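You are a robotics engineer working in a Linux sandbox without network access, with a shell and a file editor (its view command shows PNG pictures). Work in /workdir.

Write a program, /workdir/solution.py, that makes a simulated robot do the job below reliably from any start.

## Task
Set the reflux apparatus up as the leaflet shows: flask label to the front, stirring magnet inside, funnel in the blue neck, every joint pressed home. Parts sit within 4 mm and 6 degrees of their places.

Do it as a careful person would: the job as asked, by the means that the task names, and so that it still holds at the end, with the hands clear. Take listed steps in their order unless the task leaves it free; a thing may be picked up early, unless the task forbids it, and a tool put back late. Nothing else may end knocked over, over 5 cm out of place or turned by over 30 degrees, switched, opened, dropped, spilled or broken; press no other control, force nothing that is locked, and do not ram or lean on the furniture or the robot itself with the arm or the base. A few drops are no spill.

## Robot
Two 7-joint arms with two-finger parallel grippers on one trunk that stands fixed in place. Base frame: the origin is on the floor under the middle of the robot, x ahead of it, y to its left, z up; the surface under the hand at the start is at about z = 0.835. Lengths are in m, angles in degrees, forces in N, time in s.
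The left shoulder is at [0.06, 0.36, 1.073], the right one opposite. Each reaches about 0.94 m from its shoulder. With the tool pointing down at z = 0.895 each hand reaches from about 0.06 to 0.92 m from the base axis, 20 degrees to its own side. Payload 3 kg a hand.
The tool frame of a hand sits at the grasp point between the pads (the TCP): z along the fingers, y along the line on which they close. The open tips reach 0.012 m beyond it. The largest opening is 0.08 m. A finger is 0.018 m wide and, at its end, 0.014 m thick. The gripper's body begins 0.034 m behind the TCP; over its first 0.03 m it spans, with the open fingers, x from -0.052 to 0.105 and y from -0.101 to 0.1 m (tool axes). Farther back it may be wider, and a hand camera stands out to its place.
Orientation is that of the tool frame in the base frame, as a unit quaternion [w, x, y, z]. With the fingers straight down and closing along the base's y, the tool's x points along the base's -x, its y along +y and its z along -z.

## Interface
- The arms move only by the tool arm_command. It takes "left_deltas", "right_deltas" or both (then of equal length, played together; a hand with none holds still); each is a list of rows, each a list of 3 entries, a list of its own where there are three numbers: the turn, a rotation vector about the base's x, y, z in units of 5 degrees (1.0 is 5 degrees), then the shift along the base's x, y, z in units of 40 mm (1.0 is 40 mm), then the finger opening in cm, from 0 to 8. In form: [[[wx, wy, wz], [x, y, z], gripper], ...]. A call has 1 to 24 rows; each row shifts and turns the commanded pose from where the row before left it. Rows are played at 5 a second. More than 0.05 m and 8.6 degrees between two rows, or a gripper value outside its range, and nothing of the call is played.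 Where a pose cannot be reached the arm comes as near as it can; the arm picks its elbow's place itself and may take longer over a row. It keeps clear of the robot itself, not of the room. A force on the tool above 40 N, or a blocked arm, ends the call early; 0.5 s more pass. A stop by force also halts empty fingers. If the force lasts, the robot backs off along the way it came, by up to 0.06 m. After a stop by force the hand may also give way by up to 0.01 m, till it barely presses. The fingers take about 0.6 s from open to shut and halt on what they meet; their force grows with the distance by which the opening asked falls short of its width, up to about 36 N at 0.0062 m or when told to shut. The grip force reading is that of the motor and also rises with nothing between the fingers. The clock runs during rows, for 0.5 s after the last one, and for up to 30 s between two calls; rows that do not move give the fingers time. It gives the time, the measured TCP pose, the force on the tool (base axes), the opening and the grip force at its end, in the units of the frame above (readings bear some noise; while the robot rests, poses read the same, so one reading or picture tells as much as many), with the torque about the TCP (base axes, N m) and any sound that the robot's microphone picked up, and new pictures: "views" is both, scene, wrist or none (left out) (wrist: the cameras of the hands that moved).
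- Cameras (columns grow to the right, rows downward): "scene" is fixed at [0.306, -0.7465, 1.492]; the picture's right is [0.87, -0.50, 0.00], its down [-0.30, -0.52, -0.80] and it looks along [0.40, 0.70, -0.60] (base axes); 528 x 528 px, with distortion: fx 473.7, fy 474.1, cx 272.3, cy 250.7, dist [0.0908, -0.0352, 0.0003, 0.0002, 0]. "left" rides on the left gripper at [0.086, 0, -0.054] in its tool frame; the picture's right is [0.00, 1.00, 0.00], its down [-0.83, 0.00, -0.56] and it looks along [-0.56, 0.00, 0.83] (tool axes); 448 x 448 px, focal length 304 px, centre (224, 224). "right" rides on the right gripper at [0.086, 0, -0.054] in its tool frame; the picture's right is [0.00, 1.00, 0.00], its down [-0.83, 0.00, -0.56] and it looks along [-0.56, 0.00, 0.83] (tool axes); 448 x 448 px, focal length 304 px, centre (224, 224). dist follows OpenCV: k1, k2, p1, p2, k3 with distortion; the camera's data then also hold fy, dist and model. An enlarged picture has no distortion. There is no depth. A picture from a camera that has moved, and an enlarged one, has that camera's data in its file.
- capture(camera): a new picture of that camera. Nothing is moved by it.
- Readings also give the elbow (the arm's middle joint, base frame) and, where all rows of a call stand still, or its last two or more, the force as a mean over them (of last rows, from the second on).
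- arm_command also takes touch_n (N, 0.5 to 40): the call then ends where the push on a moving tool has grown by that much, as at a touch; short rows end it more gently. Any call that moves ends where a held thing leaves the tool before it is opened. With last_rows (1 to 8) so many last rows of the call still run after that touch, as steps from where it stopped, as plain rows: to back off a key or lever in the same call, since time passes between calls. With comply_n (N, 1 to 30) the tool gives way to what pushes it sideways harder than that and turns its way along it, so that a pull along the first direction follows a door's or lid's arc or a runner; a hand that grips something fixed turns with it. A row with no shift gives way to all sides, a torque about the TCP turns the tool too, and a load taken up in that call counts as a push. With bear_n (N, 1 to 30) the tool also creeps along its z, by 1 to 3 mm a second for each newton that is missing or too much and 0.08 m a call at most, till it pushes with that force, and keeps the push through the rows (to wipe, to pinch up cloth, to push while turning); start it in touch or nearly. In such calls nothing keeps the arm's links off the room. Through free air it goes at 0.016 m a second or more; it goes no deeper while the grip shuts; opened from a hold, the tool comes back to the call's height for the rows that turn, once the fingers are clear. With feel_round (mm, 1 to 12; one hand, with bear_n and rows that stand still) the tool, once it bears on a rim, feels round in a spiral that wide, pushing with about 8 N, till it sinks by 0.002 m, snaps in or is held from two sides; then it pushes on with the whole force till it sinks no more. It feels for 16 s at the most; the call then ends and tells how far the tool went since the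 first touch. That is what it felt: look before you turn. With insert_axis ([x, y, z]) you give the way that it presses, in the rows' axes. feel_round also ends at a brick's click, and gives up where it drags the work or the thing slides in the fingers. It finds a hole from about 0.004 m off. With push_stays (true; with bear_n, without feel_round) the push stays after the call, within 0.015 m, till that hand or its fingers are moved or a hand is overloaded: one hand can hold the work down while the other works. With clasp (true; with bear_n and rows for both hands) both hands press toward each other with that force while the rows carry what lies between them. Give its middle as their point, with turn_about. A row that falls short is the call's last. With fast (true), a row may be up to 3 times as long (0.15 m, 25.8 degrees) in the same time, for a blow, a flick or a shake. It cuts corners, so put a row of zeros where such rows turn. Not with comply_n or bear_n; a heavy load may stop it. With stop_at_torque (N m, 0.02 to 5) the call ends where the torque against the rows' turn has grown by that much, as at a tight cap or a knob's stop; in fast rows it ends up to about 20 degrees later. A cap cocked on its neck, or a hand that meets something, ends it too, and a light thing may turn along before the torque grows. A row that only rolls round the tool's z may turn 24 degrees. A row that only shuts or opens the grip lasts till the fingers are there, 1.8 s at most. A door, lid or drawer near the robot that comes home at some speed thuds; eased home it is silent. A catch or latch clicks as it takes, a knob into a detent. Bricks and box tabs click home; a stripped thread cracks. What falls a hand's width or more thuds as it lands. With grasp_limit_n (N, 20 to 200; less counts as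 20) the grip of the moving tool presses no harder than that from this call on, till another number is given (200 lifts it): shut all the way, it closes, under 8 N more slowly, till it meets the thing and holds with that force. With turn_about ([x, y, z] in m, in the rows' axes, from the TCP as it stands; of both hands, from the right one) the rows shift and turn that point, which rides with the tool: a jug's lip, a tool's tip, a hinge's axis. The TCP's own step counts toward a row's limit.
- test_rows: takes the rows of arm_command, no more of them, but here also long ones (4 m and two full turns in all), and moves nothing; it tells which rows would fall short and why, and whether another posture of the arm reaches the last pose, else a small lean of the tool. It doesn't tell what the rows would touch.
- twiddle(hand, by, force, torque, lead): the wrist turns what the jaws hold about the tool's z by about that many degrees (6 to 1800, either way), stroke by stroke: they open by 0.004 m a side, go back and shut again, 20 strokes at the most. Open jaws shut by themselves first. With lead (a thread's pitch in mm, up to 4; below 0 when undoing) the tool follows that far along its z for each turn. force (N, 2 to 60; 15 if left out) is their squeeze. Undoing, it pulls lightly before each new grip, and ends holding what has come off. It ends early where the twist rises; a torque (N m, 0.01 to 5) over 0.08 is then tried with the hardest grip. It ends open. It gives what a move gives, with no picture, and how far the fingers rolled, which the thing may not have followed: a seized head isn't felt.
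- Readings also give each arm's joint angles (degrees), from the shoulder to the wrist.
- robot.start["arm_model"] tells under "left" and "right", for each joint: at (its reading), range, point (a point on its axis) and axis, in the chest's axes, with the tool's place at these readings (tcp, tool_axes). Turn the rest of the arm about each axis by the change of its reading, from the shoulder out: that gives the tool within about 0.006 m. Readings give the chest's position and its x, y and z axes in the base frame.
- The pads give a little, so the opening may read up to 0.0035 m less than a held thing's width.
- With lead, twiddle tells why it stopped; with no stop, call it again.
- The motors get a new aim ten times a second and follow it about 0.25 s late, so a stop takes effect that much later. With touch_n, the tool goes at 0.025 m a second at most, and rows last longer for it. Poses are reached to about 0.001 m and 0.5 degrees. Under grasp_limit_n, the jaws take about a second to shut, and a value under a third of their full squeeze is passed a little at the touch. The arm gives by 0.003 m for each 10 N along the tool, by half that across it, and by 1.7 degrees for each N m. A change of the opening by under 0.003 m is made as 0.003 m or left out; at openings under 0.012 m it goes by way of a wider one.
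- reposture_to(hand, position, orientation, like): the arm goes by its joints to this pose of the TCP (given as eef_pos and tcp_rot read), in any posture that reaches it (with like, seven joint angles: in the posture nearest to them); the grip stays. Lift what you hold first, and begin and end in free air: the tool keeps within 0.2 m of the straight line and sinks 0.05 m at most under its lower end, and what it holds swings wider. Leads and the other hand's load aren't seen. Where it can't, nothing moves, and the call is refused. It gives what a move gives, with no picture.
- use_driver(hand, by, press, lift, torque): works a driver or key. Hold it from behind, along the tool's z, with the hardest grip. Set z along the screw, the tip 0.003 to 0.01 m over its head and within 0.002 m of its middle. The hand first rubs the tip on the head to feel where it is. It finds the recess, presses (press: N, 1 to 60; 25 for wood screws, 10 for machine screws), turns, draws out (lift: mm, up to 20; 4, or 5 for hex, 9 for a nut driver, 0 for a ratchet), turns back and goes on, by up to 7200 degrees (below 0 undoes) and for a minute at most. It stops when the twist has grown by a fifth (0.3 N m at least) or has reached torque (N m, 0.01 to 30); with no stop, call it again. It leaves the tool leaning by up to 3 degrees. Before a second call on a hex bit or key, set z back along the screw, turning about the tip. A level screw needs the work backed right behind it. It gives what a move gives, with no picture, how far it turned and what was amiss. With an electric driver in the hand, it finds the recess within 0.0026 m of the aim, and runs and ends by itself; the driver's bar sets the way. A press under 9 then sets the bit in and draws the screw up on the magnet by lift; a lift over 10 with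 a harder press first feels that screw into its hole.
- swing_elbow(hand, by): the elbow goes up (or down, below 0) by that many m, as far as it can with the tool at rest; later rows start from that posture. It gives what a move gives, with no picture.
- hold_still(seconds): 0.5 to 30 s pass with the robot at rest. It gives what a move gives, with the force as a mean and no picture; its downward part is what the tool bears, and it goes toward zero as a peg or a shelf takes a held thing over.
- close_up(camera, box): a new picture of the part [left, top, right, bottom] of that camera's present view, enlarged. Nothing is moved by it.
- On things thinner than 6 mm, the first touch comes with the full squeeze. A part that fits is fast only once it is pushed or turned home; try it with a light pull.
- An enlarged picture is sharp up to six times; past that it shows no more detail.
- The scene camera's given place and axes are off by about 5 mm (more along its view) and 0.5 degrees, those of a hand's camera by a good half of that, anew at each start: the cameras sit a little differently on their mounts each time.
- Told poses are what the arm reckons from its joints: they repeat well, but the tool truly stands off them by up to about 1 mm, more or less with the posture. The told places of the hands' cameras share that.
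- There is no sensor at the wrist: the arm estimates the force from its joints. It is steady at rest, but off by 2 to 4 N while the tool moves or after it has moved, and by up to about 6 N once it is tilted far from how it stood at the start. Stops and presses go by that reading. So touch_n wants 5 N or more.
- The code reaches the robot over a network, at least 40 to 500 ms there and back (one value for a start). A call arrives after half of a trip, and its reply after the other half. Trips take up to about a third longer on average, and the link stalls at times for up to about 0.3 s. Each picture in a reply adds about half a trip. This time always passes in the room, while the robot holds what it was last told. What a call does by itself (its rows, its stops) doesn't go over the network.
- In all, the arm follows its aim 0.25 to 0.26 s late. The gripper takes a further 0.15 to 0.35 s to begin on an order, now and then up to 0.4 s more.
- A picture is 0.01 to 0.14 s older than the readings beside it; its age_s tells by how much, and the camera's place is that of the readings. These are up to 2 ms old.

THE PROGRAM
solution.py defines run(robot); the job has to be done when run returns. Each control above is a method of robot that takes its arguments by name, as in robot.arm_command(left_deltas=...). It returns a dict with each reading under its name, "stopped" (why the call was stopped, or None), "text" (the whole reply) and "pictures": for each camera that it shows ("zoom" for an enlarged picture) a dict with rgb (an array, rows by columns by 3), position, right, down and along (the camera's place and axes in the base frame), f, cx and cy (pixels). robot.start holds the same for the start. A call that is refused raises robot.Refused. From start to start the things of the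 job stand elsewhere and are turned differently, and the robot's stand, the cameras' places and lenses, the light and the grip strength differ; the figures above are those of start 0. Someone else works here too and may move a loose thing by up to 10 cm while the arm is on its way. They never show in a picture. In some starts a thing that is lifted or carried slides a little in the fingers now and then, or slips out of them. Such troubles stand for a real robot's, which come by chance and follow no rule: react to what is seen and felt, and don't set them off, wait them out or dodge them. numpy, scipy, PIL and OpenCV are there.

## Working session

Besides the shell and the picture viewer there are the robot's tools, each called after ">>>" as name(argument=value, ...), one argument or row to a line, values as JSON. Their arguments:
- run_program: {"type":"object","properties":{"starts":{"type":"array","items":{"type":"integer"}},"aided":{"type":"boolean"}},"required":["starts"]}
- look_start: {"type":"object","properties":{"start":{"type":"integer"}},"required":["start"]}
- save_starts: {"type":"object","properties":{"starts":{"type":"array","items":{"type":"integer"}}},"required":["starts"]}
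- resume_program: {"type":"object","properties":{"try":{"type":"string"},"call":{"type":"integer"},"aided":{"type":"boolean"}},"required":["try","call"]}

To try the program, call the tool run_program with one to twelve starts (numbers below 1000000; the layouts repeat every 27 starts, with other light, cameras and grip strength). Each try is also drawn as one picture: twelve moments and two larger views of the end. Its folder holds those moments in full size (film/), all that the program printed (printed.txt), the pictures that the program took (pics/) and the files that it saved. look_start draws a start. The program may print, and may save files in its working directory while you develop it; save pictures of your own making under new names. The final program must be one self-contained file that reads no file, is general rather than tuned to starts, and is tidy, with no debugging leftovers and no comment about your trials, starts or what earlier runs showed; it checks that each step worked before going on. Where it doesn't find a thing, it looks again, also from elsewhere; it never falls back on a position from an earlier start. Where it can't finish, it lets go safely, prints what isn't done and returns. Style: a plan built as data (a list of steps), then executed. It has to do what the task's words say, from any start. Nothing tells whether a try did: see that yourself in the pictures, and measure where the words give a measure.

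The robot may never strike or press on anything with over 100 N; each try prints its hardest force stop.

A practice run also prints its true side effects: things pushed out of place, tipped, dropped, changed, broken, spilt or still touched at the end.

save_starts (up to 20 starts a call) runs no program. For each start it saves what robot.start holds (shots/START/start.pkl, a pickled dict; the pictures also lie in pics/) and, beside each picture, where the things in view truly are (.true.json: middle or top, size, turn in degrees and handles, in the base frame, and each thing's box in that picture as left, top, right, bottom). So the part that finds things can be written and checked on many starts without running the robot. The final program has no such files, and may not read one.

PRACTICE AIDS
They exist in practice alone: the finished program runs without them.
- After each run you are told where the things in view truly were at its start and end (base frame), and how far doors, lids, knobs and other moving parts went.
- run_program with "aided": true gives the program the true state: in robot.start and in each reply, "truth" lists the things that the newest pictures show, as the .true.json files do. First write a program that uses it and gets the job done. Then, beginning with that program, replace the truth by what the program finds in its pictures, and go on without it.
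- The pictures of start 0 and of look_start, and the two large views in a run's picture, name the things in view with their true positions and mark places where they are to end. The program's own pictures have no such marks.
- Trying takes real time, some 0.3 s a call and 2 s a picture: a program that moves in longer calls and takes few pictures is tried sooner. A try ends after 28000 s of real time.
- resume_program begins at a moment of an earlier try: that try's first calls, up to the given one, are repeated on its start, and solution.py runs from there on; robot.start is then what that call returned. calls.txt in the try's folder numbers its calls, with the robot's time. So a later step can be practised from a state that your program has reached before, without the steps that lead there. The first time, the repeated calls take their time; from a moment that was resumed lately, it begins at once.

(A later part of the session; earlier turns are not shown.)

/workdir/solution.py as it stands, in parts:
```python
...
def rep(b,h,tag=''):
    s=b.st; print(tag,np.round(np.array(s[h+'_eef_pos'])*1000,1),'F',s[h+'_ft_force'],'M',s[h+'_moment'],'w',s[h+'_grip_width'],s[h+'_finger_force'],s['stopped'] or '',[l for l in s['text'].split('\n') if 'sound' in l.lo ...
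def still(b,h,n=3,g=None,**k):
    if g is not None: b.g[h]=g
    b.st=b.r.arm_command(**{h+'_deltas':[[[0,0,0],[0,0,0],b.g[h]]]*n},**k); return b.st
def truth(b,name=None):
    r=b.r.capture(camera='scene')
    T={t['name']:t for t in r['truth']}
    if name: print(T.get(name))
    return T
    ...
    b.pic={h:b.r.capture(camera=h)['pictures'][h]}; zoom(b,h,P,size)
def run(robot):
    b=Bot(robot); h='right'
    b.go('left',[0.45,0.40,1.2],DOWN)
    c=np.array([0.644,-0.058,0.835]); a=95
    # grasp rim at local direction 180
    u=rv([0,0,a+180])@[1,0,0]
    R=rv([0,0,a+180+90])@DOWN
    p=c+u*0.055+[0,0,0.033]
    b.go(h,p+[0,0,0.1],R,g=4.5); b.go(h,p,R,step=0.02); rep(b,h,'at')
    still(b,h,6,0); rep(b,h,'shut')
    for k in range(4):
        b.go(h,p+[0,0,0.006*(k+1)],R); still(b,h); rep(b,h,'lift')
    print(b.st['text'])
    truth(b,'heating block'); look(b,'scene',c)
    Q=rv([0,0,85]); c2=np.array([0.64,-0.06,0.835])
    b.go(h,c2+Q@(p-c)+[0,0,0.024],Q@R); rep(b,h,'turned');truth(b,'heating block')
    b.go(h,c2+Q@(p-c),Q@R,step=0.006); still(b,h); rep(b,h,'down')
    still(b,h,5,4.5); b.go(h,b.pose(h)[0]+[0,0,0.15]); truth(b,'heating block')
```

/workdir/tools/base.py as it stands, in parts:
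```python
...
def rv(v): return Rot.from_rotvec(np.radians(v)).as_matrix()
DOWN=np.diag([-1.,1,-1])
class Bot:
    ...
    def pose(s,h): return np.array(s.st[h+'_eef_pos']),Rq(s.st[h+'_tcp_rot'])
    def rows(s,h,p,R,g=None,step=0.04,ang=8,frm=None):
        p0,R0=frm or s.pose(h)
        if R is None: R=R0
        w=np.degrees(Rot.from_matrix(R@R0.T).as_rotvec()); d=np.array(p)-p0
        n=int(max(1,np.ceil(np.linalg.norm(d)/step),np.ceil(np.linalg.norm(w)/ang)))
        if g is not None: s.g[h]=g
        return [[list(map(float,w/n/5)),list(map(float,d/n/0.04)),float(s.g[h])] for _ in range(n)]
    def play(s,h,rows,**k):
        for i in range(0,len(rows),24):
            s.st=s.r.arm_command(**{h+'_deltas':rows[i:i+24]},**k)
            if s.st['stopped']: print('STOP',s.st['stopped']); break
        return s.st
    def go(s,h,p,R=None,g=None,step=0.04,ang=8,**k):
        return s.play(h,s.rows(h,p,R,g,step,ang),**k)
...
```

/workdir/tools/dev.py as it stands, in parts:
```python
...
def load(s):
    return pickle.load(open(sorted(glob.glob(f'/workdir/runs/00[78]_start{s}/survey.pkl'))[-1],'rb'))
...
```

>>> run_program(
  starts=[11],
  aided=true,
)

```text
start 11: the program ran to its end; ended at 33 s after 22 calls; force stops 0; side effects: none; picture: runs/008_start11/film.png
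truly, at the start (base frame, m): heating block middle [0.644, -0.056, 0.864], turned -175.0 degrees; stirring magnet middle [0.625, -0.39, 0.868], turned -90.0 degrees; dial thermometer middle [0.586, 0.139, 0.852], turned -137.0 degrees; three-neck flask middle [0.722, 0.175, 0.902], turned -62.0 degrees; thermometer adaptor middle [0.699, 0.055, 0.845], turned 61.0 degrees; rubber sleeve middle [0.62, -0.309, 0.872], turned -77.0 degrees; stem thermometer middle [0.776, 0.301, 0.925], turned -90.0 degrees; dropping funnel middle [0.733, -0.21, 0.917], turned -90.0 degrees; funnel stopper middle [0.677, -0.226, 0.847], turned 105.0 degrees; coil condenser middle [0.823, 0.0, 0.848], turned 36.0 degrees; drying tube middle [0.824, -0.36, 0.847], turned 134.0 degrees; vented bung middle [0.827, -0.311, 0.845], turned 1.0 degrees; bench balance tare key middle [0.703, 0.521, 0.939], slid to -0.0 (shut 0.0, open 0.002); bench balance middle [0.83, 0.605, 0.918], turned -90.0 degrees
truly, at the end (base frame, m): heating block middle [0.679, -0.042, 0.864], turned -145.0 degrees; stirring magnet middle [0.625, -0.39, 0.868], turned -90.0 degrees; dial thermometer middle [0.586, 0.139, 0.852], turned -137.0 degrees; three-neck flask middle [0.722, 0.175, 0.902], turned -62.0 degrees; thermometer adaptor middle [0.699, 0.055, 0.845], turned 61.0 degrees; rubber sleeve middle [0.62, -0.309, 0.872], turned -77.0 degrees; stem thermometer middle [0.776, 0.301, 0.925], turned -90.0 degrees; dropping funnel middle [0.733, -0.21, 0.917], turned -90.0 degrees; funnel stopper middle [0.677, -0.226, 0.847], turned 105.0 degrees; coil condenser middle [0.823, 0.0, 0.848], turned 36.0 degrees; drying tube middle [0.824, -0.36, 0.847], turned 134.0 degrees; vented bung middle [0.827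, -0.311, 0.845], turned 1.0 degrees; spares drawer middle [0.741, -0.104, 0.68], slid to 0.0 (shut 0.0, open 0.35); leaflet middle [1.027, -0.226, 0.968], turned -91.0 degrees; bench balance tare key middle [0.703, 0.521, 0.939], slid to -0.0 (shut 0.0, open 0.002)
truly, parts that move: bench balance tare key slides from 0 (shut) to 2 (open) mm: -0 at the start, -0 to -0 on the way, -0 at the end; spares drawer slides from 0 (shut) to 350 (open) mm: 0 at the start, 0 to 0 on the way, 0 at the end
at [ 648.7 -113.3  868.2] F [0.7, -0.8, -0.6] M [-0.01, 0.05, 0.1] w 0.0448 0.0  
shut [ 648.6 -113.1  868.4] F [0.7, 0.1, -0.5] M [0.28, -0.01, 0.2] w 0.0232 34.7  
lift [ 648.6 -112.4  872.3] F [1.5, 1.0, -3.8] M [0.48, 0.13, -0.08] w 0.0228 35.0  
lift [ 648.7 -113.1  880. ] F [-1.1, -1.8, -3.7] M [0.38, -0.05, -0.16] w 0.0208 35.1  
lift [ 649.5 -112.   885.5] F [-0.1, 0.0, -4.3] M [0.34, -0.02, -0.07] w 0.02 34.4  
STOP stopped in row 1 (right hand): the held thing left the tool; the commanded pose is now the measured one
lift [ 648.9 -113.9  894.6] F [-0.1, 0.0, -0.6] M [0.0, 0.08, 0.04] w 0.0 26.9  
time: 18.6
left_eef_pos: [0.4498, 0.4003, 1.2003]
left_tcp_rot: [0.0, 0.0, 1.0, 0.0]
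left_ft_force: [-0.1, 0.2, -1.2]
left_mean force: [-0.09, 0.04, -1.2]
left_moment: [-0.07, -0.01, -0.03]
left_grip_width: 0.08
left_finger_force: 0.1
left_joint angles: [-2.6, -30.4, -2.6, 129.6, -1.3, 80.8, -4.7]
left_elbow: [-0.0289, 0.3599, 1.387]
right_eef_pos: [0.6489, -0.1139, 0.8946]
right_tcp_rot: [0.003, -0.043, 0.999, -0.001]
right_ft_force: [-0.1, 0.0, -0.6]
right_mean force: [-0.11, -0.01, -0.52]
right_moment: [0.0, 0.08, 0.04]
right_grip_width: 0.0
right_finger_force: 26.9
right_joint angles: [18.4, 27.8, 4.6, 107.4, -3.4, 44.8, 20.0]
right_elbow: [0.2672, -0.2838, 1.314]
right joints allow a turn about the tool's z of: [130.0, -260.0]
chest position: [-0.0, 0.0, 1.0731]
chest axes: [[1.0, 0.0, 0.0], [0.0, 1.0, 0.0], [0.0, 0.0, 1.0]]
{'name': 'heating block', 'centre': [0.644, -0.052, 0.864], 'size': [0.131, 0.135, 0.058], 'yaw': -175.0, 'tilt': 0, 'foot_top_z': [0.835, 0.893]}
turned [694.6 -59.6 892.4] F [-3.0, -1.2, 1.6] M [-0.22, -0.12, -0.01] w 0.0 27.2  
{'name': 'heating block', 'centre': [0.658, -0.036, 0.864], 'size': [0.131, 0.135, 0.058], 'yaw': -154.0, 'tilt': 0, 'foot_top_z': [0.835, 0.893]}
down [695.2 -59.3 887.2] F [-17.1, -7.4, 33.0] M [0.01, -0.41, 0.09] w 0.0 26.8  
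{'name': 'heating block', 'centre': [0.679, -0.042, 0.864], 'size': [0.131, 0.135, 0.058], 'yaw': -145.0, 'tilt': 0, 'foot_top_z': [0.835, 0.893]}
```

```bash
cd /workdir; python3 - <<'E'
s=open('/tmp/p.py').read()
open('/workdir/tools/exp.py','w').write(s[:s.index('def run(robot)')])
E
cat > /tmp/p.py <<'E'
def run(robot):
    b=Bot(robot); h='right'
    b.go('left',[0.45,0.40,1.2],DOWN)
    c=np.array([0.644,-0.058,0.835]); a=95
    u=rv([0,0,a+180])@[1,0,0]
    R=rv([0,0,a+180+90])@DOWN
    p=c+u*0.056+[0,0,0.036]
    b.go(h,p+[0,0,0.1],R,g=4.5); b.go(h,p,R,step=0.02); rep(b,h,'at')
    still(b,h,6,0); rep(b,h,'shut')
    c2=np.array([0.66,-0.035,0.835]); rows=[]; frm=b.pose(h)
    for k in range(1,18):
        Q=rv([0,0,5*k]); q=c+(c2-c)*k/17+Q@(p-c)
        rows+=b.rows(h,q,Q@R,frm=frm); frm=(q,Q@R)
    b.play(h,rows); rep(b,h,'turned')
    still(b,h,5,4.5); b.go(h,b.pose(h)[0]+[0,0,0.15]); b.go(h,[0.5,-0.3,1.1],DOWN,g=8); t=truth(b,'heating block')['heating block']
    yaw=t['yaw']-90; c=np.array(t['centre'])*[1,1,0]+[0,0,0.835]-rv([0,0,yaw])@[0.002,0,0]
    h='left'; f=np.array([0.7215,0.175,0.835]); R=rv([0,0,-152+90])@DOWN
    b.go(h,f+[0,0,0.22],R,g=5); b.go(h,f+[0,0,0.125],R,step=0.02); still(b,h,6,0); rep(b,h,'flask shut')
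    b.go(h,f+[0,0,0.2],R); still(b,h); rep(b,h,'lifted')
    R=rv([0,0,yaw+90])@DOWN
    b.go(h,c+[0,0,0.2],R); b.go(h,c+[0,0,0.16],R)
    for z in (150,144,140,137,135,133,131,129,127,125):
        b.go(h,c+[0,0,z/1000],R); still(b,h); rep(b,h,str(z))
        if b.st[h+'_ft_force'][2]>28: break
    print(b.st['text'][-200:])
    truth(b,'three-neck flask')
    for z in (131,134,137,141):
        b.go(h,c+[0,0,z/1000],R); still(b,h); rep(b,h,'up'+str(z))
    truth(b,'three-neck flask');truth(b,'heating block')
    b.go(h,c+[0,0,.131],R,step=0.003); still(b,h,5,6); b.go(h,c+[0,0,.25],R); b.go(h,[0.5,0.3,1.15],DOWN,g=8);truth(b,'three-neck flask');truth(b,'heating block')
E
cat tools/base.py tools/exp.py /tmp/p.py > solution.py
```

```text
(no output)
```

>>> run_program(
  starts=[11],
  aided=true,
)

```text
start 11: the program ran to its end; ended at 85 s after 53 calls; force stops 1, the hardest at 42 N; side effects: none; picture: runs/009_start11/film.png
truly, at the start (base frame, m): heating block middle [0.644, -0.056, 0.864], turned -175.0 degrees; stirring magnet middle [0.625, -0.39, 0.868], turned -90.0 degrees; dial thermometer middle [0.586, 0.139, 0.852], turned -137.0 degrees; three-neck flask middle [0.722, 0.175, 0.902], turned -62.0 degrees; thermometer adaptor middle [0.699, 0.055, 0.845], turned 61.0 degrees; rubber sleeve middle [0.62, -0.309, 0.872], turned -77.0 degrees; stem thermometer middle [0.776, 0.301, 0.925], turned -90.0 degrees; dropping funnel middle [0.733, -0.21, 0.917], turned -90.0 degrees; funnel stopper middle [0.677, -0.226, 0.847], turned 105.0 degrees; coil condenser middle [0.823, 0.0, 0.848], turned 36.0 degrees; drying tube middle [0.824, -0.36, 0.847], turned 134.0 degrees; vented bung middle [0.827, -0.311, 0.845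], turned 1.0 degrees; bench balance tare key middle [0.703, 0.521, 0.939], slid to -0.0 (shut 0.0, open 0.002); bench balance middle [0.83, 0.605, 0.918], turned -90.0 degrees
truly, at the end (base frame, m): heating block middle [0.785, 0.033, 0.864], turned -172.0 degrees; stirring magnet middle [0.625, -0.39, 0.868], turned -90.0 degrees; dial thermometer middle [0.586, 0.139, 0.852], turned -137.0 degrees; three-neck flask middle [0.785, 0.031, 0.911], turned -172.0 degrees; thermometer adaptor middle [0.705, 0.111, 0.845], turned 122.0 degrees; rubber sleeve middle [0.62, -0.309, 0.872], turned -77.0 degrees; stem thermometer middle [0.776, 0.301, 0.925], turned -90.0 degrees; dropping funnel middle [0.733, -0.21, 0.917], turned -90.0 degrees; funnel stopper middle [0.677, -0.226, 0.847], turned 105.0 degrees; coil condenser middle [0.878, 0.022, 0.847], turned 3.0 degrees; drying tube middle [0.824, -0.36, 0.847], turned 134.0 degrees; vented bung middle [0.827, -0.311, 0.845], turned 1.0 degrees; bench balance tare key middle [0.703, 0.521, 0.939], slid to -0.0 (shut 0.0, open 0.002)
truly, parts that move: bench balance tare key slides from 0 (shut) to 2 (open) mm: -0 at the start, -0 to -0 on the way, -0 at the end; spares drawer slides from 0 (shut) to 350 (open) mm: 0 at the start, 0 to 0 on the way, 0 at the end
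'size': [0.131, 0.135, 0.058], 'yaw': -172.0, 'tilt': 0, 'foot_top_z': [0.835, 0.893]}
flask shut [721.9 175.  960. ] F [0.0, 1.2, -0.5] M [-0.13, 0.04, -0.08] w 0.028 35.3  
lifted [ 721.   174.7 1034.6] F [0.2, 0.7, -3.5] M [-0.17, 0.11, -0.11] w 0.028 34.8  
150 [786.4  31.1 985. ] F [0.2, 1.5, -2.3] M [-0.13, -0.04, 0.08] w 0.028 35.2  
144 [786.8  31.4 978.6] F [1.9, 1.0, -2.7] M [-0.17, 0.27, 0.08] w 0.028 35.2  
140 [787.4  30.4 975.9] F [0.3, 1.8, -2.7] M [-0.07, 0.12, -0.03] w 0.028 35.1  
137 [786.6  30.7 971.4] F [1.1, 0.1, -2.0] M [-0.11, 0.06, 0.07] w 0.028 35.0  
135 [786.1  30.9 970. ] F [0.0, 1.1, -2.1] M [-0.16, 0.21, -0.02] w 0.028 35.7  
133 [786.2  31.  969.2] F [0.0, 2.0, -0.2] M [-0.25, -0.02, -0.02] w 0.028 35.1  
131 [786.1  31.  969.1] F [-0.4, 2.1, 3.5] M [-0.21, 0.02, -0.02] w 0.028 34.7  
129 [785.9  31.  969. ] F [-0.2, 2.3, 11.3] M [-0.16, 0.11, -0.01] w 0.028 35.0  
127 [785.8  30.9 968. ] F [-10.2, 5.1, 20.0] M [0.0, 0.02, 0.02] w 0.028 35.1  
125 [785.9  30.9 968. ] F [-10.3, 5.3, 31.5] M [0.03, 0.16, -0.2] w 0.028 35.2  
, -0.3431, 1.3981]
left joints allow a turn about the tool's z of: [60.0, -270.0]
chest position: [-0.0011, 0.0001, 1.073]
chest axes: [[1.0, 0.0, 0.0011], [0.0, 1.0, -0.0001], [-0.0011, 0.0001, 1.0]]
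{'name': 'three-neck flask', 'centre': [0.786, 0.031, 0.911], 'size': [0.1, 0.1, 0.135], 'yaw': -172.0, 'tilt': 0, 'foot_top_z': [0.843, 0.978]}
STOP stopped in row 1 (left hand): the force on the tool passed its limit at 42 N (the readings are from after the stop); the commanded pose is now the measured one
up131 [786.9  30.6 967.8] F [0.1, 0.6, -0.7] M [0.02, -0.12, -0.01] w 0.028 35.0  
up134 [786.9  30.5 967.8] F [-2.2, 1.7, -3.8] M [-0.04, -0.09, 0.04] w 0.028 35.1  
up137 [786.6  31.6 968.8] F [1.4, 0.6, -12.7] M [-0.05, 0.05, -0.08] w 0.028 35.1  
up141 [786.9  31.  975.5] F [-0.7, 1.7, -13.2] M [-0.23, -0.17, 0.07] w 0.028 34.4  
{'name': 'three-neck flask', 'centre': [0.786, 0.031, 0.918], 'size': [0.1, 0.1, 0.135], 'yaw': -172.0, 'tilt': 0, 'foot_top_z': [0.851, 0.986]}
{'name': 'heating block', 'centre': [0.786, 0.033, 0.872], 'size': [0.131, 0.135, 0.058], 'yaw': -173.0, 'tilt': 0, 'foot_top_z': [0.842, 0.901]}
{'name': 'three-neck flask', 'centre': [0.785, 0.031, 0.911], 'size': [0.1, 0.1, 0.135], 'yaw': -172.0, 'tilt': 0, 'foot_top_z': [0.843, 0.978]}
{'name': 'heating block', 'centre': [0.785, 0.033, 0.864], 'size': [0.131, 0.135, 0.058], 'yaw': -172.0, 'tilt': 0, 'foot_top_z': [0.835, 0.893]}
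```

```bash
cd /workdir; head -8 runs/009_start11/printed.txt; cut -c1-220 runs/009_start11/calls.txt | sed -n '5,14p;30,42p'
```

```text
at [ 648.8 -113.7  872.5] F [0.4, -0.8, -0.7] M [0.02, 0.04, 0.08] w 0.0448 0.0  
shut [ 648.6 -113.7  872.3] F [0.5, -0.5, -0.8] M [-0.02, 0.06, 0.06] w 0.0 27.8  
turned [717.1 -36.9 871.8] F [-0.5, -2.8, 1.9] M [0.04, -0.18, -0.11] w 0.0 27.5  
{'name': 'heating block', 'centre': [0.786, 0.033, 0.864], 'size': [0.131, 0.135, 0.058], 'yaw': -172.0, 'tilt': 0, 'foot_top_z': [0.835, 0.893]}
flask shut [721.9 175.  960. ] F [0.0, 1.2, -0.5] M [-0.13, 0.04, -0.08] w 0.028 35.3  
lifted [ 721.   174.7 1034.6] F [0.2, 0.7, -3.5] M [-0.17, 0.11, -0.11] w 0.028 34.8  
150 [786.4  31.1 985. ] F [0.2, 1.5, -2.3] M [-0.13, -0.04, 0.08] w 0.028 35.2  
144 [786.8  31.4 978.6] F [1.9, 1.0, -2.7] M [-0.17, 0.27, 0.08] w 0.028 35.2  
5 12.7 s arm_command
6 15.2 s arm_command
7 16.9 s arm_command
8 20.1 s arm_command
9 20.4 s capture
10 23.5 s arm_command
11 25.3 s arm_command
12 27.8 s arm_command
13 29.1 s arm_command
14 30.5 s arm_command
30 53.8 s arm_command
31 54.9 s arm_command
32 56.3 s arm_command
33 57.4 s arm_command
34 58.8 s arm_command
35 59.9 s arm_command
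36 61.3 s arm_command
37 61.7 s capture
38 63.1 s arm_command
39 64.6 s arm_command
40 65.6 s arm_command
41 67.1 s arm_command
42 68.5 s arm_command
```

View /workdir/runs/009_start11/film.png

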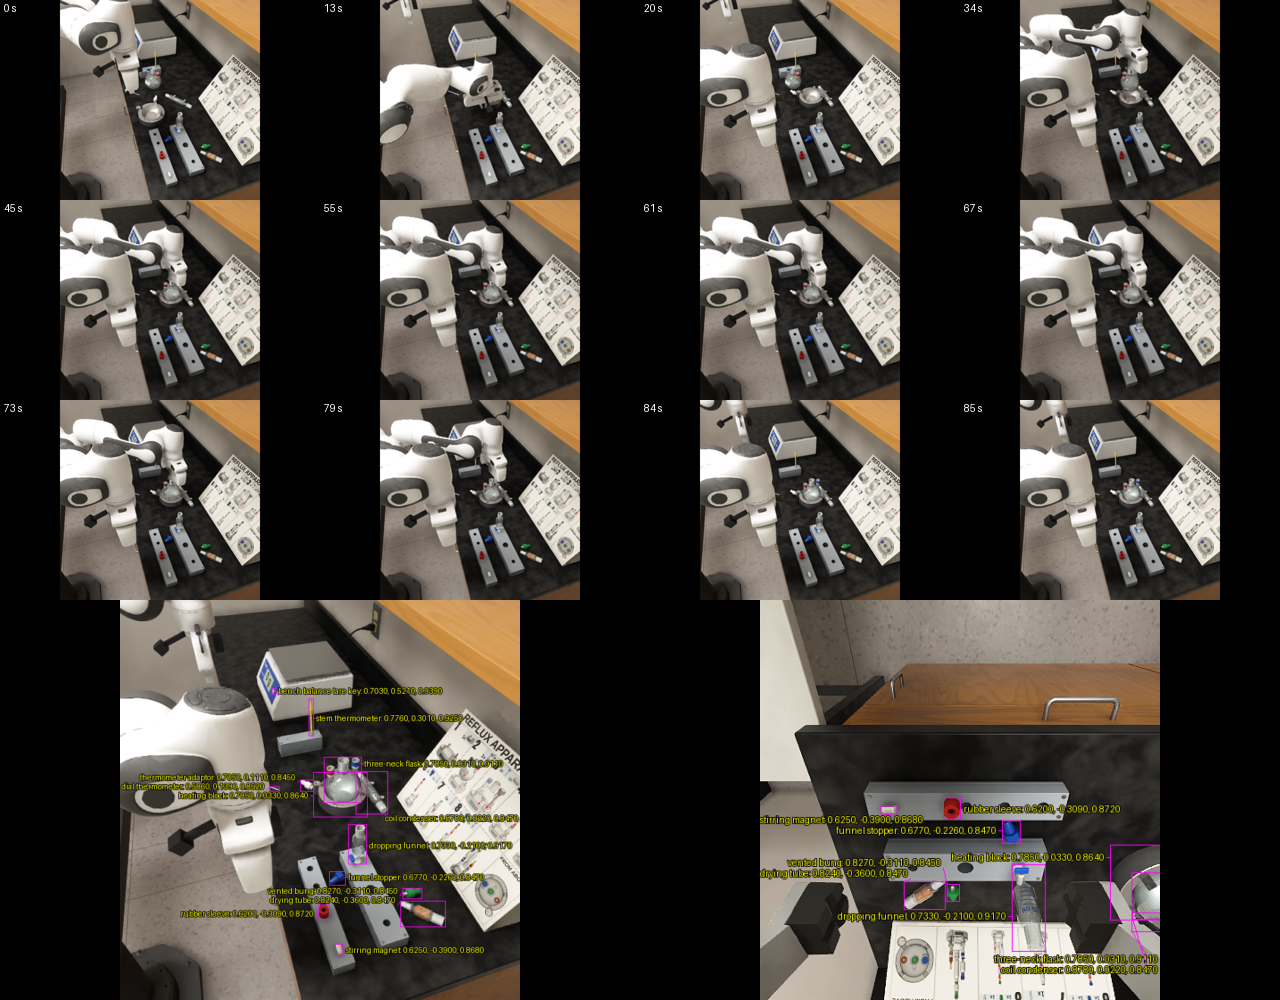

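```bash
cd /workdir; ls runs/009_start11/film runs/009_start11/pics; python3 - <<'E'
from PIL import Image
import glob
f=sorted(glob.glob('runs/009_start11/film/*'))[:3]
m=Image.new('RGB',(1500,500))
for k,x in enumerate(f):
    i=Image.open(x).convert('RGB');print(i.size);m.paste(i.crop((120,150,370,400)).resize((500,500),Image.LANCZOS),(500*k,0))
m.save('/tmp/m.png')
E
```

```text
runs/009_start11/film:
00_0s.png
01_13s.png
02_20s.png
03_34s.png
04_45s.png
05_55s.png
06_61s.png
07_67s.png
08_73s.png
09_79s.png
10_84s.png
11_85s.png

runs/009_start11/pics:
000_left.json
000_left.png
000_right.json
000_right.png
000_scene.json
000_scene.png
012_scene.json
012_scene.png
047_scene.json
047_scene.png
058_scene.json
058_scene.png
059_scene.json
059_scene.png
066_scene.json
066_scene.png
067_scene.json
067_scene.png
(640, 400)
(640, 400)
(640, 400)
```

View /tmp/m.png

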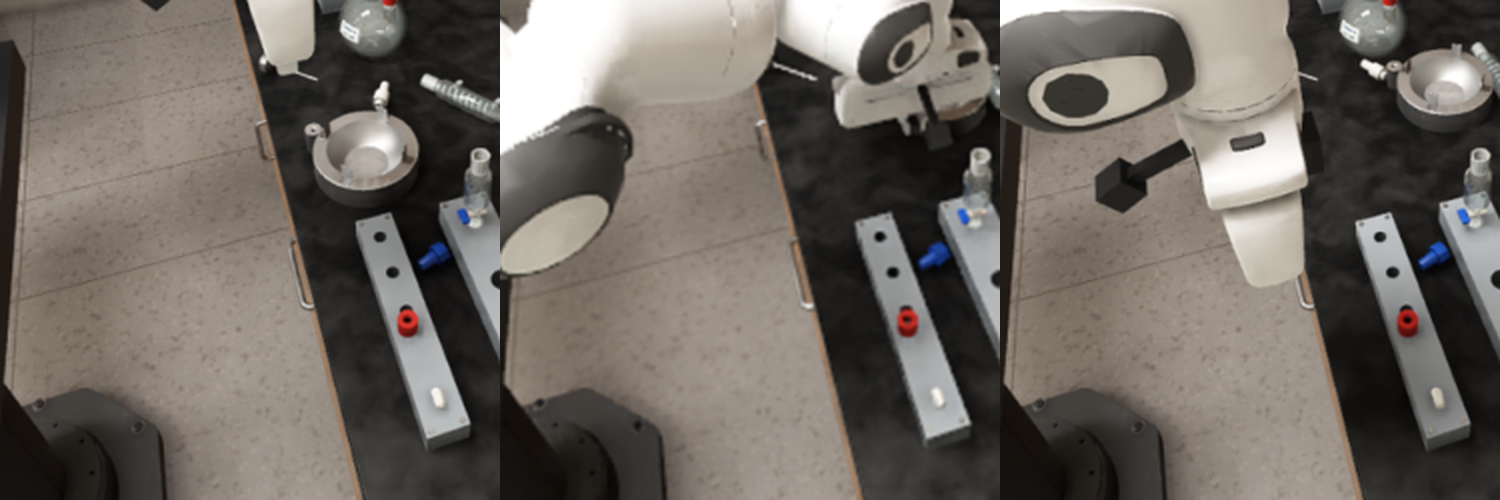

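```bash
cd /workdir; head -5 runs/009_start11/calls.txt; cat > /tmp/p2.py <<'E'
def run(robot):
    b=Bot(robot); rep(b,'right'); truth(b,'heating block'); print(robot.start.keys())
E
cat tools/base.py tools/exp.py /tmp/p2.py > solution.py
```

```text
1 1.7 s arm_command
2 3.9 s arm_command
3 5.8 s arm_command
4 8.4 s arm_command
5 12.7 s arm_command
```

>>> resume_program(
  try="runs/009_start11",
  call=3,
  aided=true,
)

```text
start 11: the program ran to its end; ended at 6 s after 1 calls; force stops 0; side effects: none; picture: runs/010_start11/film.png
truly, at the start (base frame, m): heating block middle [0.644, -0.056, 0.864], turned -175.0 degrees; stirring magnet middle [0.625, -0.39, 0.868], turned -90.0 degrees; dial thermometer middle [0.586, 0.139, 0.852], turned -137.0 degrees; three-neck flask middle [0.722, 0.175, 0.902], turned -62.0 degrees; thermometer adaptor middle [0.699, 0.055, 0.845], turned 61.0 degrees; rubber sleeve middle [0.62, -0.309, 0.872], turned -77.0 degrees; stem thermometer middle [0.776, 0.301, 0.925], turned -90.0 degrees; dropping funnel middle [0.733, -0.21, 0.917], turned -90.0 degrees; funnel stopper middle [0.677, -0.226, 0.847], turned 105.0 degrees; coil condenser middle [0.823, 0.0, 0.848], turned 36.0 degrees; drying tube middle [0.824, -0.36, 0.847], turned 134.0 degrees; vented bung middle [0.827, -0.311, 0.845], turned 1.0 degrees; bench balance tare key middle [0.703, 0.521, 0.939], slid to -0.0 (shut 0.0, open 0.002); bench balance middle [0.83, 0.605, 0.918], turned -90.0 degrees
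truly, at the end (base frame, m): heating block middle [0.718, -0.055, 0.864], turned -173.0 degrees; stirring magnet middle [0.625, -0.39, 0.868], turned -90.0 degrees; dial thermometer middle [0.586, 0.139, 0.852], turned -137.0 degrees; three-neck flask middle [0.722, 0.175, 0.902], turned -62.0 degrees; thermometer adaptor middle [0.699, 0.055, 0.845], turned 61.0 degrees; rubber sleeve middle [0.62, -0.309, 0.872], turned -77.0 degrees; stem thermometer middle [0.776, 0.301, 0.925], turned -90.0 degrees; dropping funnel middle [0.733, -0.21, 0.917], turned -90.0 degrees; funnel stopper middle [0.677, -0.226, 0.847], turned 105.0 degrees; coil condenser middle [0.823, 0.0, 0.848], turned 36.0 degrees; drying tube middle [0.824, -0.36, 0.847], turned 134.0 degrees; vented bung middle [0.827, -0.311, 0.845], turned 1.0 degrees; spares drawer middle [0.741, -0.104, 0.68], slid to 0.0 (shut 0.0, open 0.35); bench balance tare key middle [0.703, 0.521, 0.939], slid to -0.0 (shut 0.0, open 0.002); leaflet middle [1.027, -0.226, 0.968], turned -91.0 degrees
truly, parts that move: bench balance tare key slides from 0 (shut) to 2 (open) mm: -0 at the start, -0 to -0 on the way, -0 at the end; spares drawer slides from 0 (shut) to 350 (open) mm: 0 at the start, 0 to 0 on the way, 0 at the end
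 [ 648.8 -113.8  872.4] F [0.4, -0.8, -0.7] M [0.02, 0.04, 0.08] w 0.0448 0.1  
{'name': 'heating block', 'centre': [0.718, -0.055, 0.864], 'size': [0.131, 0.135, 0.058], 'yaw': -173.0, 'tilt': 0, 'foot_top_z': [0.835, 0.893]}
dict_keys(['stopped', 'text', 'time', 'left_eef_pos', 'left_tcp_rot', 'left_ft_force', 'left_moment', 'left_grip_width', 'left_finger_force', 'left_joint angles', 'left_elbow', 'right_eef_pos', 'right_tcp_rot', 'right_ft_force', 'right_moment', 'right_grip_width', 'right_finger_force', 'right_joint angles', 'right_elbow', "right joints allow a turn about the tool's z of", 'chest position', 'chest axes', 'truth', 'pictures', 'arm_model'])
```

```bash
cd /workdir; sed -n '43,53p' runs/009_start11/calls.txt | tr '\n' ';'
cat > /tmp/p.py <<'E'
def heard(b):
    return {k:v for k,v in b.st.items() if not k.startswith(('left','right','chest')) and k not in('stopped','text','time','truth','pictures','arm_model')}
def run(robot):
    b=Bot(robot); h='left'; b.g[h]=0; rep(b,h)
    p,R=b.pose(h); b.go(h,p+[0,0,0.06],R,step=0.02)
    R=rv([0,0,82])@R; c=np.array([0.66,-0.03,0.835])
    b.go(h,c+[0,0,0.2],R,step=0.02); b.go(h,c+[0,0,0.133],R,step=0.01); still(b,h); rep(b,h); c[:2]=b.pose(h)[0][:2]
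    still(b,h,5,6); b.go(h,c+[0,0,.28],R); b.go(h,[0.45,0.35,1.15],DOWN,g=8);truth(b,'three-neck flask')
    h='right'
    # magnet: held from above across its ends is too long; take across width and drop
    m=np.array([0.625,-0.39,0.868]); R=rv([0,0,90])@DOWN
    b.go(h,m+[0,0,0.1],R,g=3); b.go(h,m+[0,0,0.0085],R,step=0.02); still(b,h,6,0); rep(b,h,'magnet')
    b.go(h,m+[0,0,0.22],R); b.go(h,c+[0,0,0.255],R); b.go(h,c+[0,0,0.158],R,step=0.02); still(b,h,6,2); rep(b,h); print(heard(b), b.st['text'][:150])
    b.go(h,c+[0,0,0.3],R); f=np.array([0.735,-0.21,0.835]); b.go(h,f+[0,0,0.25],DOWN,g=4); truth(b,'stirring magnet'); truth(b,'dropping funnel')
    b.go(h,f+[0,0,0.146],DOWN,step=0.02); still(b,h,6,0); rep(b,h,'funnel')
    b.go(h,f+[0,0,0.29],DOWN); n=c+[0,0.038,0]; R=rv([0,0,40])@DOWN
    b.go(h,n+[0,0,0.29],R); b.go(h,n+[0,0,0.27],R); still(b,h); rep(b,h); truth(b,'dropping funnel')
    for z in (264,260,254,248,246,244,243,242,241,240,239,238,237,236,235):
        b.go(h,n+[0,0,z/1000],R); e=heard(b); still(b,h); rep(b,h,str(z)+str(e or '')+str(heard(b) or ''))
        if b.st[h+'_ft_force'][2]>22: break
    truth(b,'dropping funnel')
    p=b.pose(h)[0]; b.go(h,p,R); still(b,h);rep(b,h,'rest')
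    for a in (36,32,20):
        b.go(h,p,rv([0,0,a])@DOWN); still(b,h); rep(b,h,'twist%d'%a); print(truth(b)['dropping funnel']['yaw'],truth(b)['three-neck flask']['yaw'])
    for z in (3,6,9,14):
        b.go(h,p+[0,0,z/1000]); still(b,h); rep(b,h,'up')
    truth(b,'dropping funnel');truth(b,'three-neck flask')
    b.go(h,p,step=0.003); still(b,h,5,5); b.go(h,p+[0,0,0.05])
E
cat tools/base.py tools/exp.py /tmp/p.py > solution.py
```

```text
43 69.9 s arm_command;44 70.9 s arm_command;45 72.4 s arm_command;46 72.7 s capture;47 73.2 s capture;48 75.2 s arm_command;49 77.5 s arm_command;50 78.6 s arm_command;51 84.0 s arm_command;52 84.3 s capture;53 84.9 s capture;
```

>>> resume_program(
  try="runs/009_start11",
  call=45,
  aided=true,
)

```text
start 11: the program ran to its end; ended at 183 s after 78 calls; force stops 1, the hardest at 40 N; side effects: none; picture: runs/011_start11/film.png
truly, at the start (base frame, m): heating block middle [0.644, -0.056, 0.864], turned -175.0 degrees; stirring magnet middle [0.625, -0.39, 0.868], turned -90.0 degrees; dial thermometer middle [0.586, 0.139, 0.852], turned -137.0 degrees; three-neck flask middle [0.722, 0.175, 0.902], turned -62.0 degrees; thermometer adaptor middle [0.699, 0.055, 0.845], turned 61.0 degrees; rubber sleeve middle [0.62, -0.309, 0.872], turned -77.0 degrees; stem thermometer middle [0.776, 0.301, 0.925], turned -90.0 degrees; dropping funnel middle [0.733, -0.21, 0.917], turned -90.0 degrees; funnel stopper middle [0.677, -0.226, 0.847], turned 105.0 degrees; coil condenser middle [0.823, 0.0, 0.848], turned 36.0 degrees; drying tube middle [0.824, -0.36, 0.847], turned 134.0 degrees; vented bung middle [0.827, -0.311, 0.845], turned 1.0 degrees; bench balance tare key middle [0.703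, 0.521, 0.939], slid to -0.0 (shut 0.0, open 0.002); bench balance middle [0.83, 0.605, 0.918], turned -90.0 degrees
truly, at the end (base frame, m): heating block middle [0.659, -0.026, 0.864], turned -90.0 degrees; stirring magnet middle [0.661, -0.025, 0.851], turned -91.0 degrees; dial thermometer middle [0.586, 0.139, 0.852], turned -137.0 degrees; three-neck flask middle [0.661, -0.026, 0.911], turned -90.0 degrees; thermometer adaptor middle [0.705, 0.111, 0.845], turned 122.0 degrees; rubber sleeve middle [0.62, -0.309, 0.872], turned -77.0 degrees; stem thermometer middle [0.776, 0.301, 0.925], turned -90.0 degrees; dropping funnel middle [0.659, 0.011, 1.014], turned -51.0 degrees; funnel stopper middle [0.677, -0.226, 0.847], turned 105.0 degrees; coil condenser middle [0.878, 0.022, 0.847], turned 3.0 degrees; drying tube middle [0.824, -0.36, 0.847], turned 134.0 degrees; vented bung middle [0.827, -0.311, 0.845], turned 1.0 degrees; bench balance tare key middle [0.703, 0.521, 0.939], slid to -0.0 (shut 0.0, open 0.002)
truly, parts that move: bench balance tare key slides from 0 (shut) to 2 (open) mm: -0 at the start, -0 to -0 on the way, -0 at the end; spares drawer slides from 0 (shut) to 350 (open) mm: 0 at the start, 0 to 0 on the way, 0 at the end
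': '1, the hardest at 40 N'}{'stops so far': '1, the hardest at 40 N'} [ 660.     7.4 1081. ] F [-0.7, -3.5, -0.4] M [-0.14, 0.04, 0.05] w 0.0184 35.0  
244{'stops so far': '1, the hardest at 40 N'}{'stops so far': '1, the hardest at 40 N'} [ 659.1    7.3 1078.7] F [1.3, -2.5, 0.3] M [-0.19, -0.01, 0.15] w 0.0184 35.5  
243{'stops so far': '1, the hardest at 40 N'}{'stops so far': '1, the hardest at 40 N'} [ 659.7    7.8 1078.4] F [0.7, -3.8, 0.0] M [-0.02, -0.01, 0.13] w 0.0184 34.7  
242{'stops so far': '1, the hardest at 40 N'}{'stops so far': '1, the hardest at 40 N'} [ 659.5    7.1 1078. ] F [-0.4, -2.4, 2.9] M [0.13, -0.05, 0.13] w 0.0184 35.3  
241{'stops so far': '1, the hardest at 40 N'}{'stops so far': '1, the hardest at 40 N'} [ 659.3    7.  1078. ] F [1.7, -2.6, 5.5] M [0.05, -0.05, 0.07] w 0.0184 34.6  
240{'stops so far': '1, the hardest at 40 N'}{'stops so far': '1, the hardest at 40 N'} [ 659.2    7.4 1077.9] F [0.9, -3.1, 10.9] M [0.02, 0.03, -0.01] w 0.0184 34.8  
239{'stops so far': '1, the hardest at 40 N'}{'stops so far': '1, the hardest at 40 N'} [ 659.6    7.4 1077.7] F [0.2, -3.3, 16.9] M [-0.06, 0.11, -0.02] w 0.0184 34.5  
238{'heard': 'snap', 'stops so far': '1, the hardest at 40 N'}{'stops so far': '1, the hardest at 40 N'} [ 659.5    6.7 1076.6] F [-0.9, -5.4, 22.2] M [0.02, 0.12, 0.03] w 0.0184 35.1  
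{'name': 'dropping funnel', 'centre': [0.657, 0.005, 1.014], 'size': [0.03, 0.035, 0.139], 'yaw': -50.0, 'tilt': 0, 'foot_top_z': [0.944, 1.083]}
rest [ 659.6    7.1 1076.6] F [-2.8, -6.1, 21.1] M [0.03, -0.22, 0.04] w 0.0184 34.9  
twist36 [ 659.8    7.1 1076.3] F [1.4, -4.0, 20.6] M [0.11, 0.03, 0.23] w 0.0188 34.7  
-51.0 -90.0
twist32 [ 659.8    6.8 1075.7] F [1.5, -2.8, 20.0] M [0.18, -0.07, 0.38] w 0.0192 34.8  
-51.0 -90.0
twist20 [ 659.6    6.3 1074.3] F [2.4, -3.0, 15.7] M [0.12, 0.16, 0.09] w 0.02 34.4  
-51.0 -90.0
up [ 659.4    6.3 1074.3] F [5.5, -1.9, 7.9] M [0.17, 0.09, 0.03] w 0.02 34.8  
up [ 658.9    6.9 1074.3] F [4.1, -2.7, -5.3] M [0.1, 0.01, 0.03] w 0.02 35.1  
up [ 659.2    7.4 1085.4] F [1.2, -0.4, -12.5] M [0.44, -0.15, 0.09] w 0.02 34.8  
up [ 659.4    6.8 1094. ] F [0.3, -0.9, -13.1] M [0.53, 0.02, -0.01] w 0.02 35.4  
{'name': 'dropping funnel', 'centre': [0.657, 0.007, 1.033], 'size': [0.03, 0.035, 0.139], 'yaw': -51.0, 'tilt': 1, 'foot_top_z': [0.963, 1.103]}
{'name': 'three-neck flask', 'centre': [0.66, -0.027, 0.93], 'size': [0.1, 0.1, 0.135], 'yaw': -90.0, 'tilt': 1, 'foot_top_z': [0.861, 0.999]}
```

```bash
cd /workdir; cat $(ls -d runs/* | tail -1)/printed.txt
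```

```text
 [787.   30.2 975.6] F [0.2, 1.4, -12.6] M [-0.22, -0.02, 0.09] w 0.028 35.1  
 [659.4 -30.7 968.2] F [-0.1, 1.6, -11.8] M [-0.11, 0.1, 0.12] w 0.028 35.0  
{'name': 'three-neck flask', 'centre': [0.659, -0.032, 0.911], 'size': [0.1, 0.1, 0.135], 'yaw': -89.0, 'tilt': 0, 'foot_top_z': [0.843, 0.978]}
magnet [ 624.1 -389.6  876.3] F [-0.3, -0.7, 0.2] M [0.18, -0.11, -0.04] w 0.0084 35.2  
 [659.4 -30.8 993.4] F [-0.1, -1.4, -0.2] M [0.27, -0.11, -0.05] w 0.0204 0.2  ['heard: thud']
{'heard': 'thud', 'stops so far': '1, the hardest at 40 N'} time: 104.7
left_eef_pos: [0.4497, 0.349, 1.1497]
left_tcp_rot: [0.002, 0.001, 1.0, -0.001]
left_ft_force: [0.7, 1.1, -0.3]
left_mean force: [0.69, 1.
{'name': 'stirring magnet', 'centre': [0.659, -0.031, 0.851], 'size': [0.019, 0.01, 0.01], 'yaw': -90.0, 'tilt': 0, 'foot_top_z': [0.846, 0.856]}
{'name': 'dropping funnel', 'centre': [0.733, -0.21, 0.917], 'size': [0.03, 0.035, 0.139], 'yaw': -90.0, 'tilt': 0, 'foot_top_z': [0.848, 0.987]}
funnel [ 735.4 -209.7  980.7] F [1.1, -0.4, 0.3] M [0.13, 0.15, 0.18] w 0.0184 35.0  
 [ 659.4    7.  1106.1] F [0.3, -1.5, 0.9] M [0.4, 0.12, -0.08] w 0.0184 35.2  
{'name': 'dropping funnel', 'centre': [0.657, 0.006, 1.043], 'size': [0.03, 0.035, 0.139], 'yaw': -50.0, 'tilt': 0, 'foot_top_z': [0.973, 1.112]}
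264{'stops so far': '1, the hardest at 40 N'}{'stops so far': '1, the hardest at 40 N'} [ 659.9    7.6 1098.9] F [0.7, -0.3, -0.2] M [0.01, 0.03, 0.03] w 0.0184 35.0  
260{'stops so far': '1, the hardest at 40 N'}{'stops so far': '1, the hardest at 40 N'} [ 659.6    7.2 1095.2] F [0.4, -1.2, -0.9] M [0.07, 0.08, 0.07] w 0.0184 35.3  
254{'stops so far': '1, the hardest at 40 N'}{'stops so far': '1, the hardest at 40 N'} [ 658.3    6.8 1088.5] F [1.1, -1.0, -0.9] M [0.06, 0.09, 0.02] w 0.0184 35.0  
248{'stops so far': '1, the hardest at 40 N'}{'stops so far': '1, the hardest at 40 N'} [ 659.7    7.2 1083.3] F [0.2, -1.5, -0.7] M [-0.07, 0.15, 0.16] w 0.0184 34.8  
246{'stops so far': '1, the hardest at 40 N'}{'stops so far': '1, the hardest at 40 N'} [ 660.     7.4 1081. ] F [-0.7, -3.5, -0.4] M [-0.14, 0.04, 0.05] w 0.0184 35.0  
244{'stops so far': '1, the hardest at 40 N'}{'stops so far': '1, the hardest at 40 N'} [ 659.1    7.3 1078.7] F [1.3, -2.5, 0.3] M [-0.19, -0.01, 0.15] w 0.0184 35.5  
243{'stops so far': '1, the hardest at 40 N'}{'stops so far': '1, the hardest at 40 N'} [ 659.7    7.8 1078.4] F [0.7, -3.8, 0.0] M [-0.02, -0.01, 0.13] w 0.0184 34.7  
242{'stops so far': '1, the hardest at 40 N'}{'stops so far': '1, the hardest at 40 N'} [ 659.5    7.1 1078. ] F [-0.4, -2.4, 2.9] M [0.13, -0.05, 0.13] w 0.0184 35.3  
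241{'stops so far': '1, the hardest at 40 N'}{'stops so far': '1, the hardest at 40 N'} [ 659.3    7.  1078. ] F [1.7, -2.6, 5.5] M [0.05, -0.05, 0.07] w 0.0184 34.6  
240{'stops so far': '1, the hardest at 40 N'}{'stops so far': '1, the hardest at 40 N'} [ 659.2    7.4 1077.9] F [0.9, -3.1, 10.9] M [0.02, 0.03, -0.01] w 0.0184 34.8  
239{'stops so far': '1, the hardest at 40 N'}{'stops so far': '1, the hardest at 40 N'} [ 659.6    7.4 1077.7] F [0.2, -3.3, 16.9] M [-0.06, 0.11, -0.02] w 0.0184 34.5  
238{'heard': 'snap', 'stops so far': '1, the hardest at 40 N'}{'stops so far': '1, the hardest at 40 N'} [ 659.5    6.7 1076.6] F [-0.9, -5.4, 22.2] M [0.02, 0.12, 0.03] w 0.0184 35.1  
{'name': 'dropping funnel', 'centre': [0.657, 0.005, 1.014], 'size': [0.03, 0.035, 0.139], 'yaw': -50.0, 'tilt': 0, 'foot_top_z': [0.944, 1.083]}
rest [ 659.6    7.1 1076.6] F [-2.8, -6.1, 21.1] M [0.03, -0.22, 0.04] w 0.0184 34.9  
twist36 [ 659.8    7.1 1076.3] F [1.4, -4.0, 20.6] M [0.11, 0.03, 0.23] w 0.0188 34.7  
-51.0 -90.0
twist32 [ 659.8    6.8 1075.7] F [1.5, -2.8, 20.0] M [0.18, -0.07, 0.38] w 0.0192 34.8  
-51.0 -90.0
twist20 [ 659.6    6.3 1074.3] F [2.4, -3.0, 15.7] M [0.12, 0.16, 0.09] w 0.02 34.4  
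-51.0 -90.0
up [ 659.4    6.3 1074.3] F [5.5, -1.9, 7.9] M [0.17, 0.09, 0.03] w 0.02 34.8  
up [ 658.9    6.9 1074.3] F [4.1, -2.7, -5.3] M [0.1, 0.01, 0.03] w 0.02 35.1  
up [ 659.2    7.4 1085.4] F [1.2, -0.4, -12.5] M [0.44, -0.15, 0.09] w 0.02 34.8  
up [ 659.4    6.8 1094. ] F [0.3, -0.9, -13.1] M [0.53, 0.02, -0.01] w 0.02 35.4  
{'name': 'dropping funnel', 'centre': [0.657, 0.007, 1.033], 'size': [0.03, 0.035, 0.139], 'yaw': -51.0, 'tilt': 1, 'foot_top_z': [0.963, 1.103]}
{'name': 'three-neck flask', 'centre': [0.66, -0.027, 0.93], 'size': [0.1, 0.1, 0.135], 'yaw': -90.0, 'tilt': 1, 'foot_top_z': [0.861, 0.999]}
```

```bash
cd /workdir
python3 - <<'E'
import pickle,numpy as np
np.set_printoptions(precision=4,suppress=True,linewidth=200)
for s in (0,3):
    st=pickle.load(open(f'shots/{s}/start.pkl','rb'))
    print({k:v for k,v in st['arm_model'].items() if k not in('left','right')})
    for h in ('left','right')[:2 if s==0 else 1]:
        m=st['arm_model'][h]
        for k,v in m.items():
            if k=='joints':
                for j in v: print(j)
            else: print(k,v)
        print(st[h+'_eef_pos'],st['chest position'])
E
python3 - <<'E'
import json,glob
for s in range(20):
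    T={}
    for f in glob.glob(f'/workdir/shots/{s}/pics/*.true.json'):
        for t in json.load(open(f))['things']: T[t['name']]=t
    o=T.get('stem thermometer',{}).get('centre',[0.776,.301])
    print(s,o[:2],[(n[:5],round(T[n]['centre'][0]-o[0]+0.151,3),round(T[n]['centre'][1]-o[1]+0.591,3),T[n]['yaw'],T[n]['size'] if s<2 else '') for n in('leaflet','bench balance') if n in T])
E
```

```text
{}
at [6.7, -15.52, 7.67, 131.25, 2.29, 64.16, 13.17]
range [[-164.0, 164.0], [-99.0, 99.0], [-164.0, 164.0], [6.0, 174.0], [-164.0, 164.0], [-33.0, 179.0], [-209.0, 119.0]]
point [[0.06, 0.36, 0.0], [0.06, 0.36, 0.0], [-0.024, 0.3699, 0.3045], [0.053, 0.3497, 0.3264], [0.4238, 0.26, 0.2331], [0.4238, 0.26, 0.2331], [0.5095, 0.2401, 0.1261]]
axis [[0.0, 0.0, -1.0], [0.1167, 0.9932, 0.0], [0.2658, -0.0312, -0.9635], [0.2434, 0.9693, 0.0357], [-0.8765, 0.2041, 0.436], [0.2267, 0.974, -0.0002], [0.0002, 0.0002, 1.0]]
slides [False, False, False, False, False, False, False]
tcp [0.5095, 0.2401, 0.0261]
tool_axes [[-1.0, -0.0013, 0.0002], [-0.0013, 1.0, -0.0002], [-0.0002, -0.0002, -1.0]]
[0.5093, 0.24, 1.0991] [0.0, 0.0, 1.0728]
at [15.34, -0.12, 4.71, 103.71, 0.01, 76.41, 20.08]
range [[-164.0, 164.0], [-99.0, 99.0], [-164.0, 164.0], [6.0, 174.0], [-164.0, 164.0], [-33.0, 179.0], [-209.0, 119.0]]
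point [[0.06, -0.36, 0.0], [0.06, -0.36, 0.0], [0.0593, -0.3602, 0.316], [0.1368, -0.3319, 0.3162], [0.5057, -0.1973, 0.3062], [0.5057, -0.1973, 0.3062], [0.5883, -0.1671, 0.1992]]
axis [[0.0, 0.0, 1.0], [-0.2646, 0.9644, 0.0], [-0.0021, -0.0006, 1.0], [-0.3429, 0.9394, -0.0002], [0.9131, 0.3333, -0.2348], [-0.3428, 0.9394, 0.0001], [0.0, 0.0001, -1.0]]
slides [False, False, False, False, False, False, False]
tcp [0.5884, -0.1671, 0.0992]
tool_axes [[-1.0, 0.0006, 0.0], [0.0006, 1.0, 0.0001], [0.0, 0.0001, -1.0]]
[0.5883, -0.1671, 1.1721] [0.0, 0.0, 1.0728]
{}
at [7.41, -14.84, 5.07, 128.76, 1.41, 65.96, 11.77]
range [[-164.0, 164.0], [-99.0, 99.0], [-164.0, 164.0], [6.0, 174.0], [-164.0, 164.0], [-33.0, 179.0], [-209.0, 119.0]]
point [[0.06, 0.36, 0.0], [0.06, 0.36, 0.0], [-0.0203, 0.3704, 0.3055], [0.0576, 0.353, 0.3265], [0.4335, 0.2728, 0.2459], [0.4335, 0.2728, 0.2459], [0.5198, 0.2549, 0.139]]
axis [[0.0, 0.0, -1.0], [0.1289, 0.9917, 0.0], [0.254, -0.033, -0.9666], [0.2131, 0.9768, 0.0226], [-0.8947, 0.1858, 0.4062], [0.2034, 0.9791, 0.0002], [-0.0014, 0.0001, 1.0]]
slides [False, False, False, False, False, False, False]
tcp [0.52, 0.2549, 0.039]
tool_axes [[-1.0, -0.0005, -0.0014], [-0.0005, 1.0, -0.0001], [0.0014, -0.0001, -1.0]]
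[0.5198, 0.255, 1.112] [0.0001, -0.0001, 1.0731]
0 [0.776, 0.301] []
1 [0.776, 0.251] []
2 [0.776, 0.151] [('bench', 0.205, 0.895, -90.0, '')]
3 [0.826, 0.251] []
4 [0.776, 0.201] []
5 [0.776, 0.301] [('leafl', 0.364, 0.046, -87.0, '')]
6 [0.776, 0.151] []
7 [0.776, 0.301] []
8 [0.826, 0.301] []
9 [0.776, 0.251] []
10 [0.776, 0.251] []
11 [0.776, 0.301] [('bench', 0.205, 0.895, -90.0, '')]
12 [0.776, 0.151] []
13 [0.776, 0.301] []
14 [0.776, 0.251] [('bench', 0.205, 0.895, -90.0, '')]
15 [0.776, 0.151] [('leafl', 0.352, 0.171, -85.0, '')]
16 [0.776, 0.251] [('bench', 0.205, 0.895, -90.0, '')]
17 [0.776, 0.301] []
18 [0.726, 0.101] [('bench', 0.205, 0.895, -90.0, '')]
19 [0.776, 0.301] [('leafl', 0.368, 0.065, -89.0, '')]
```

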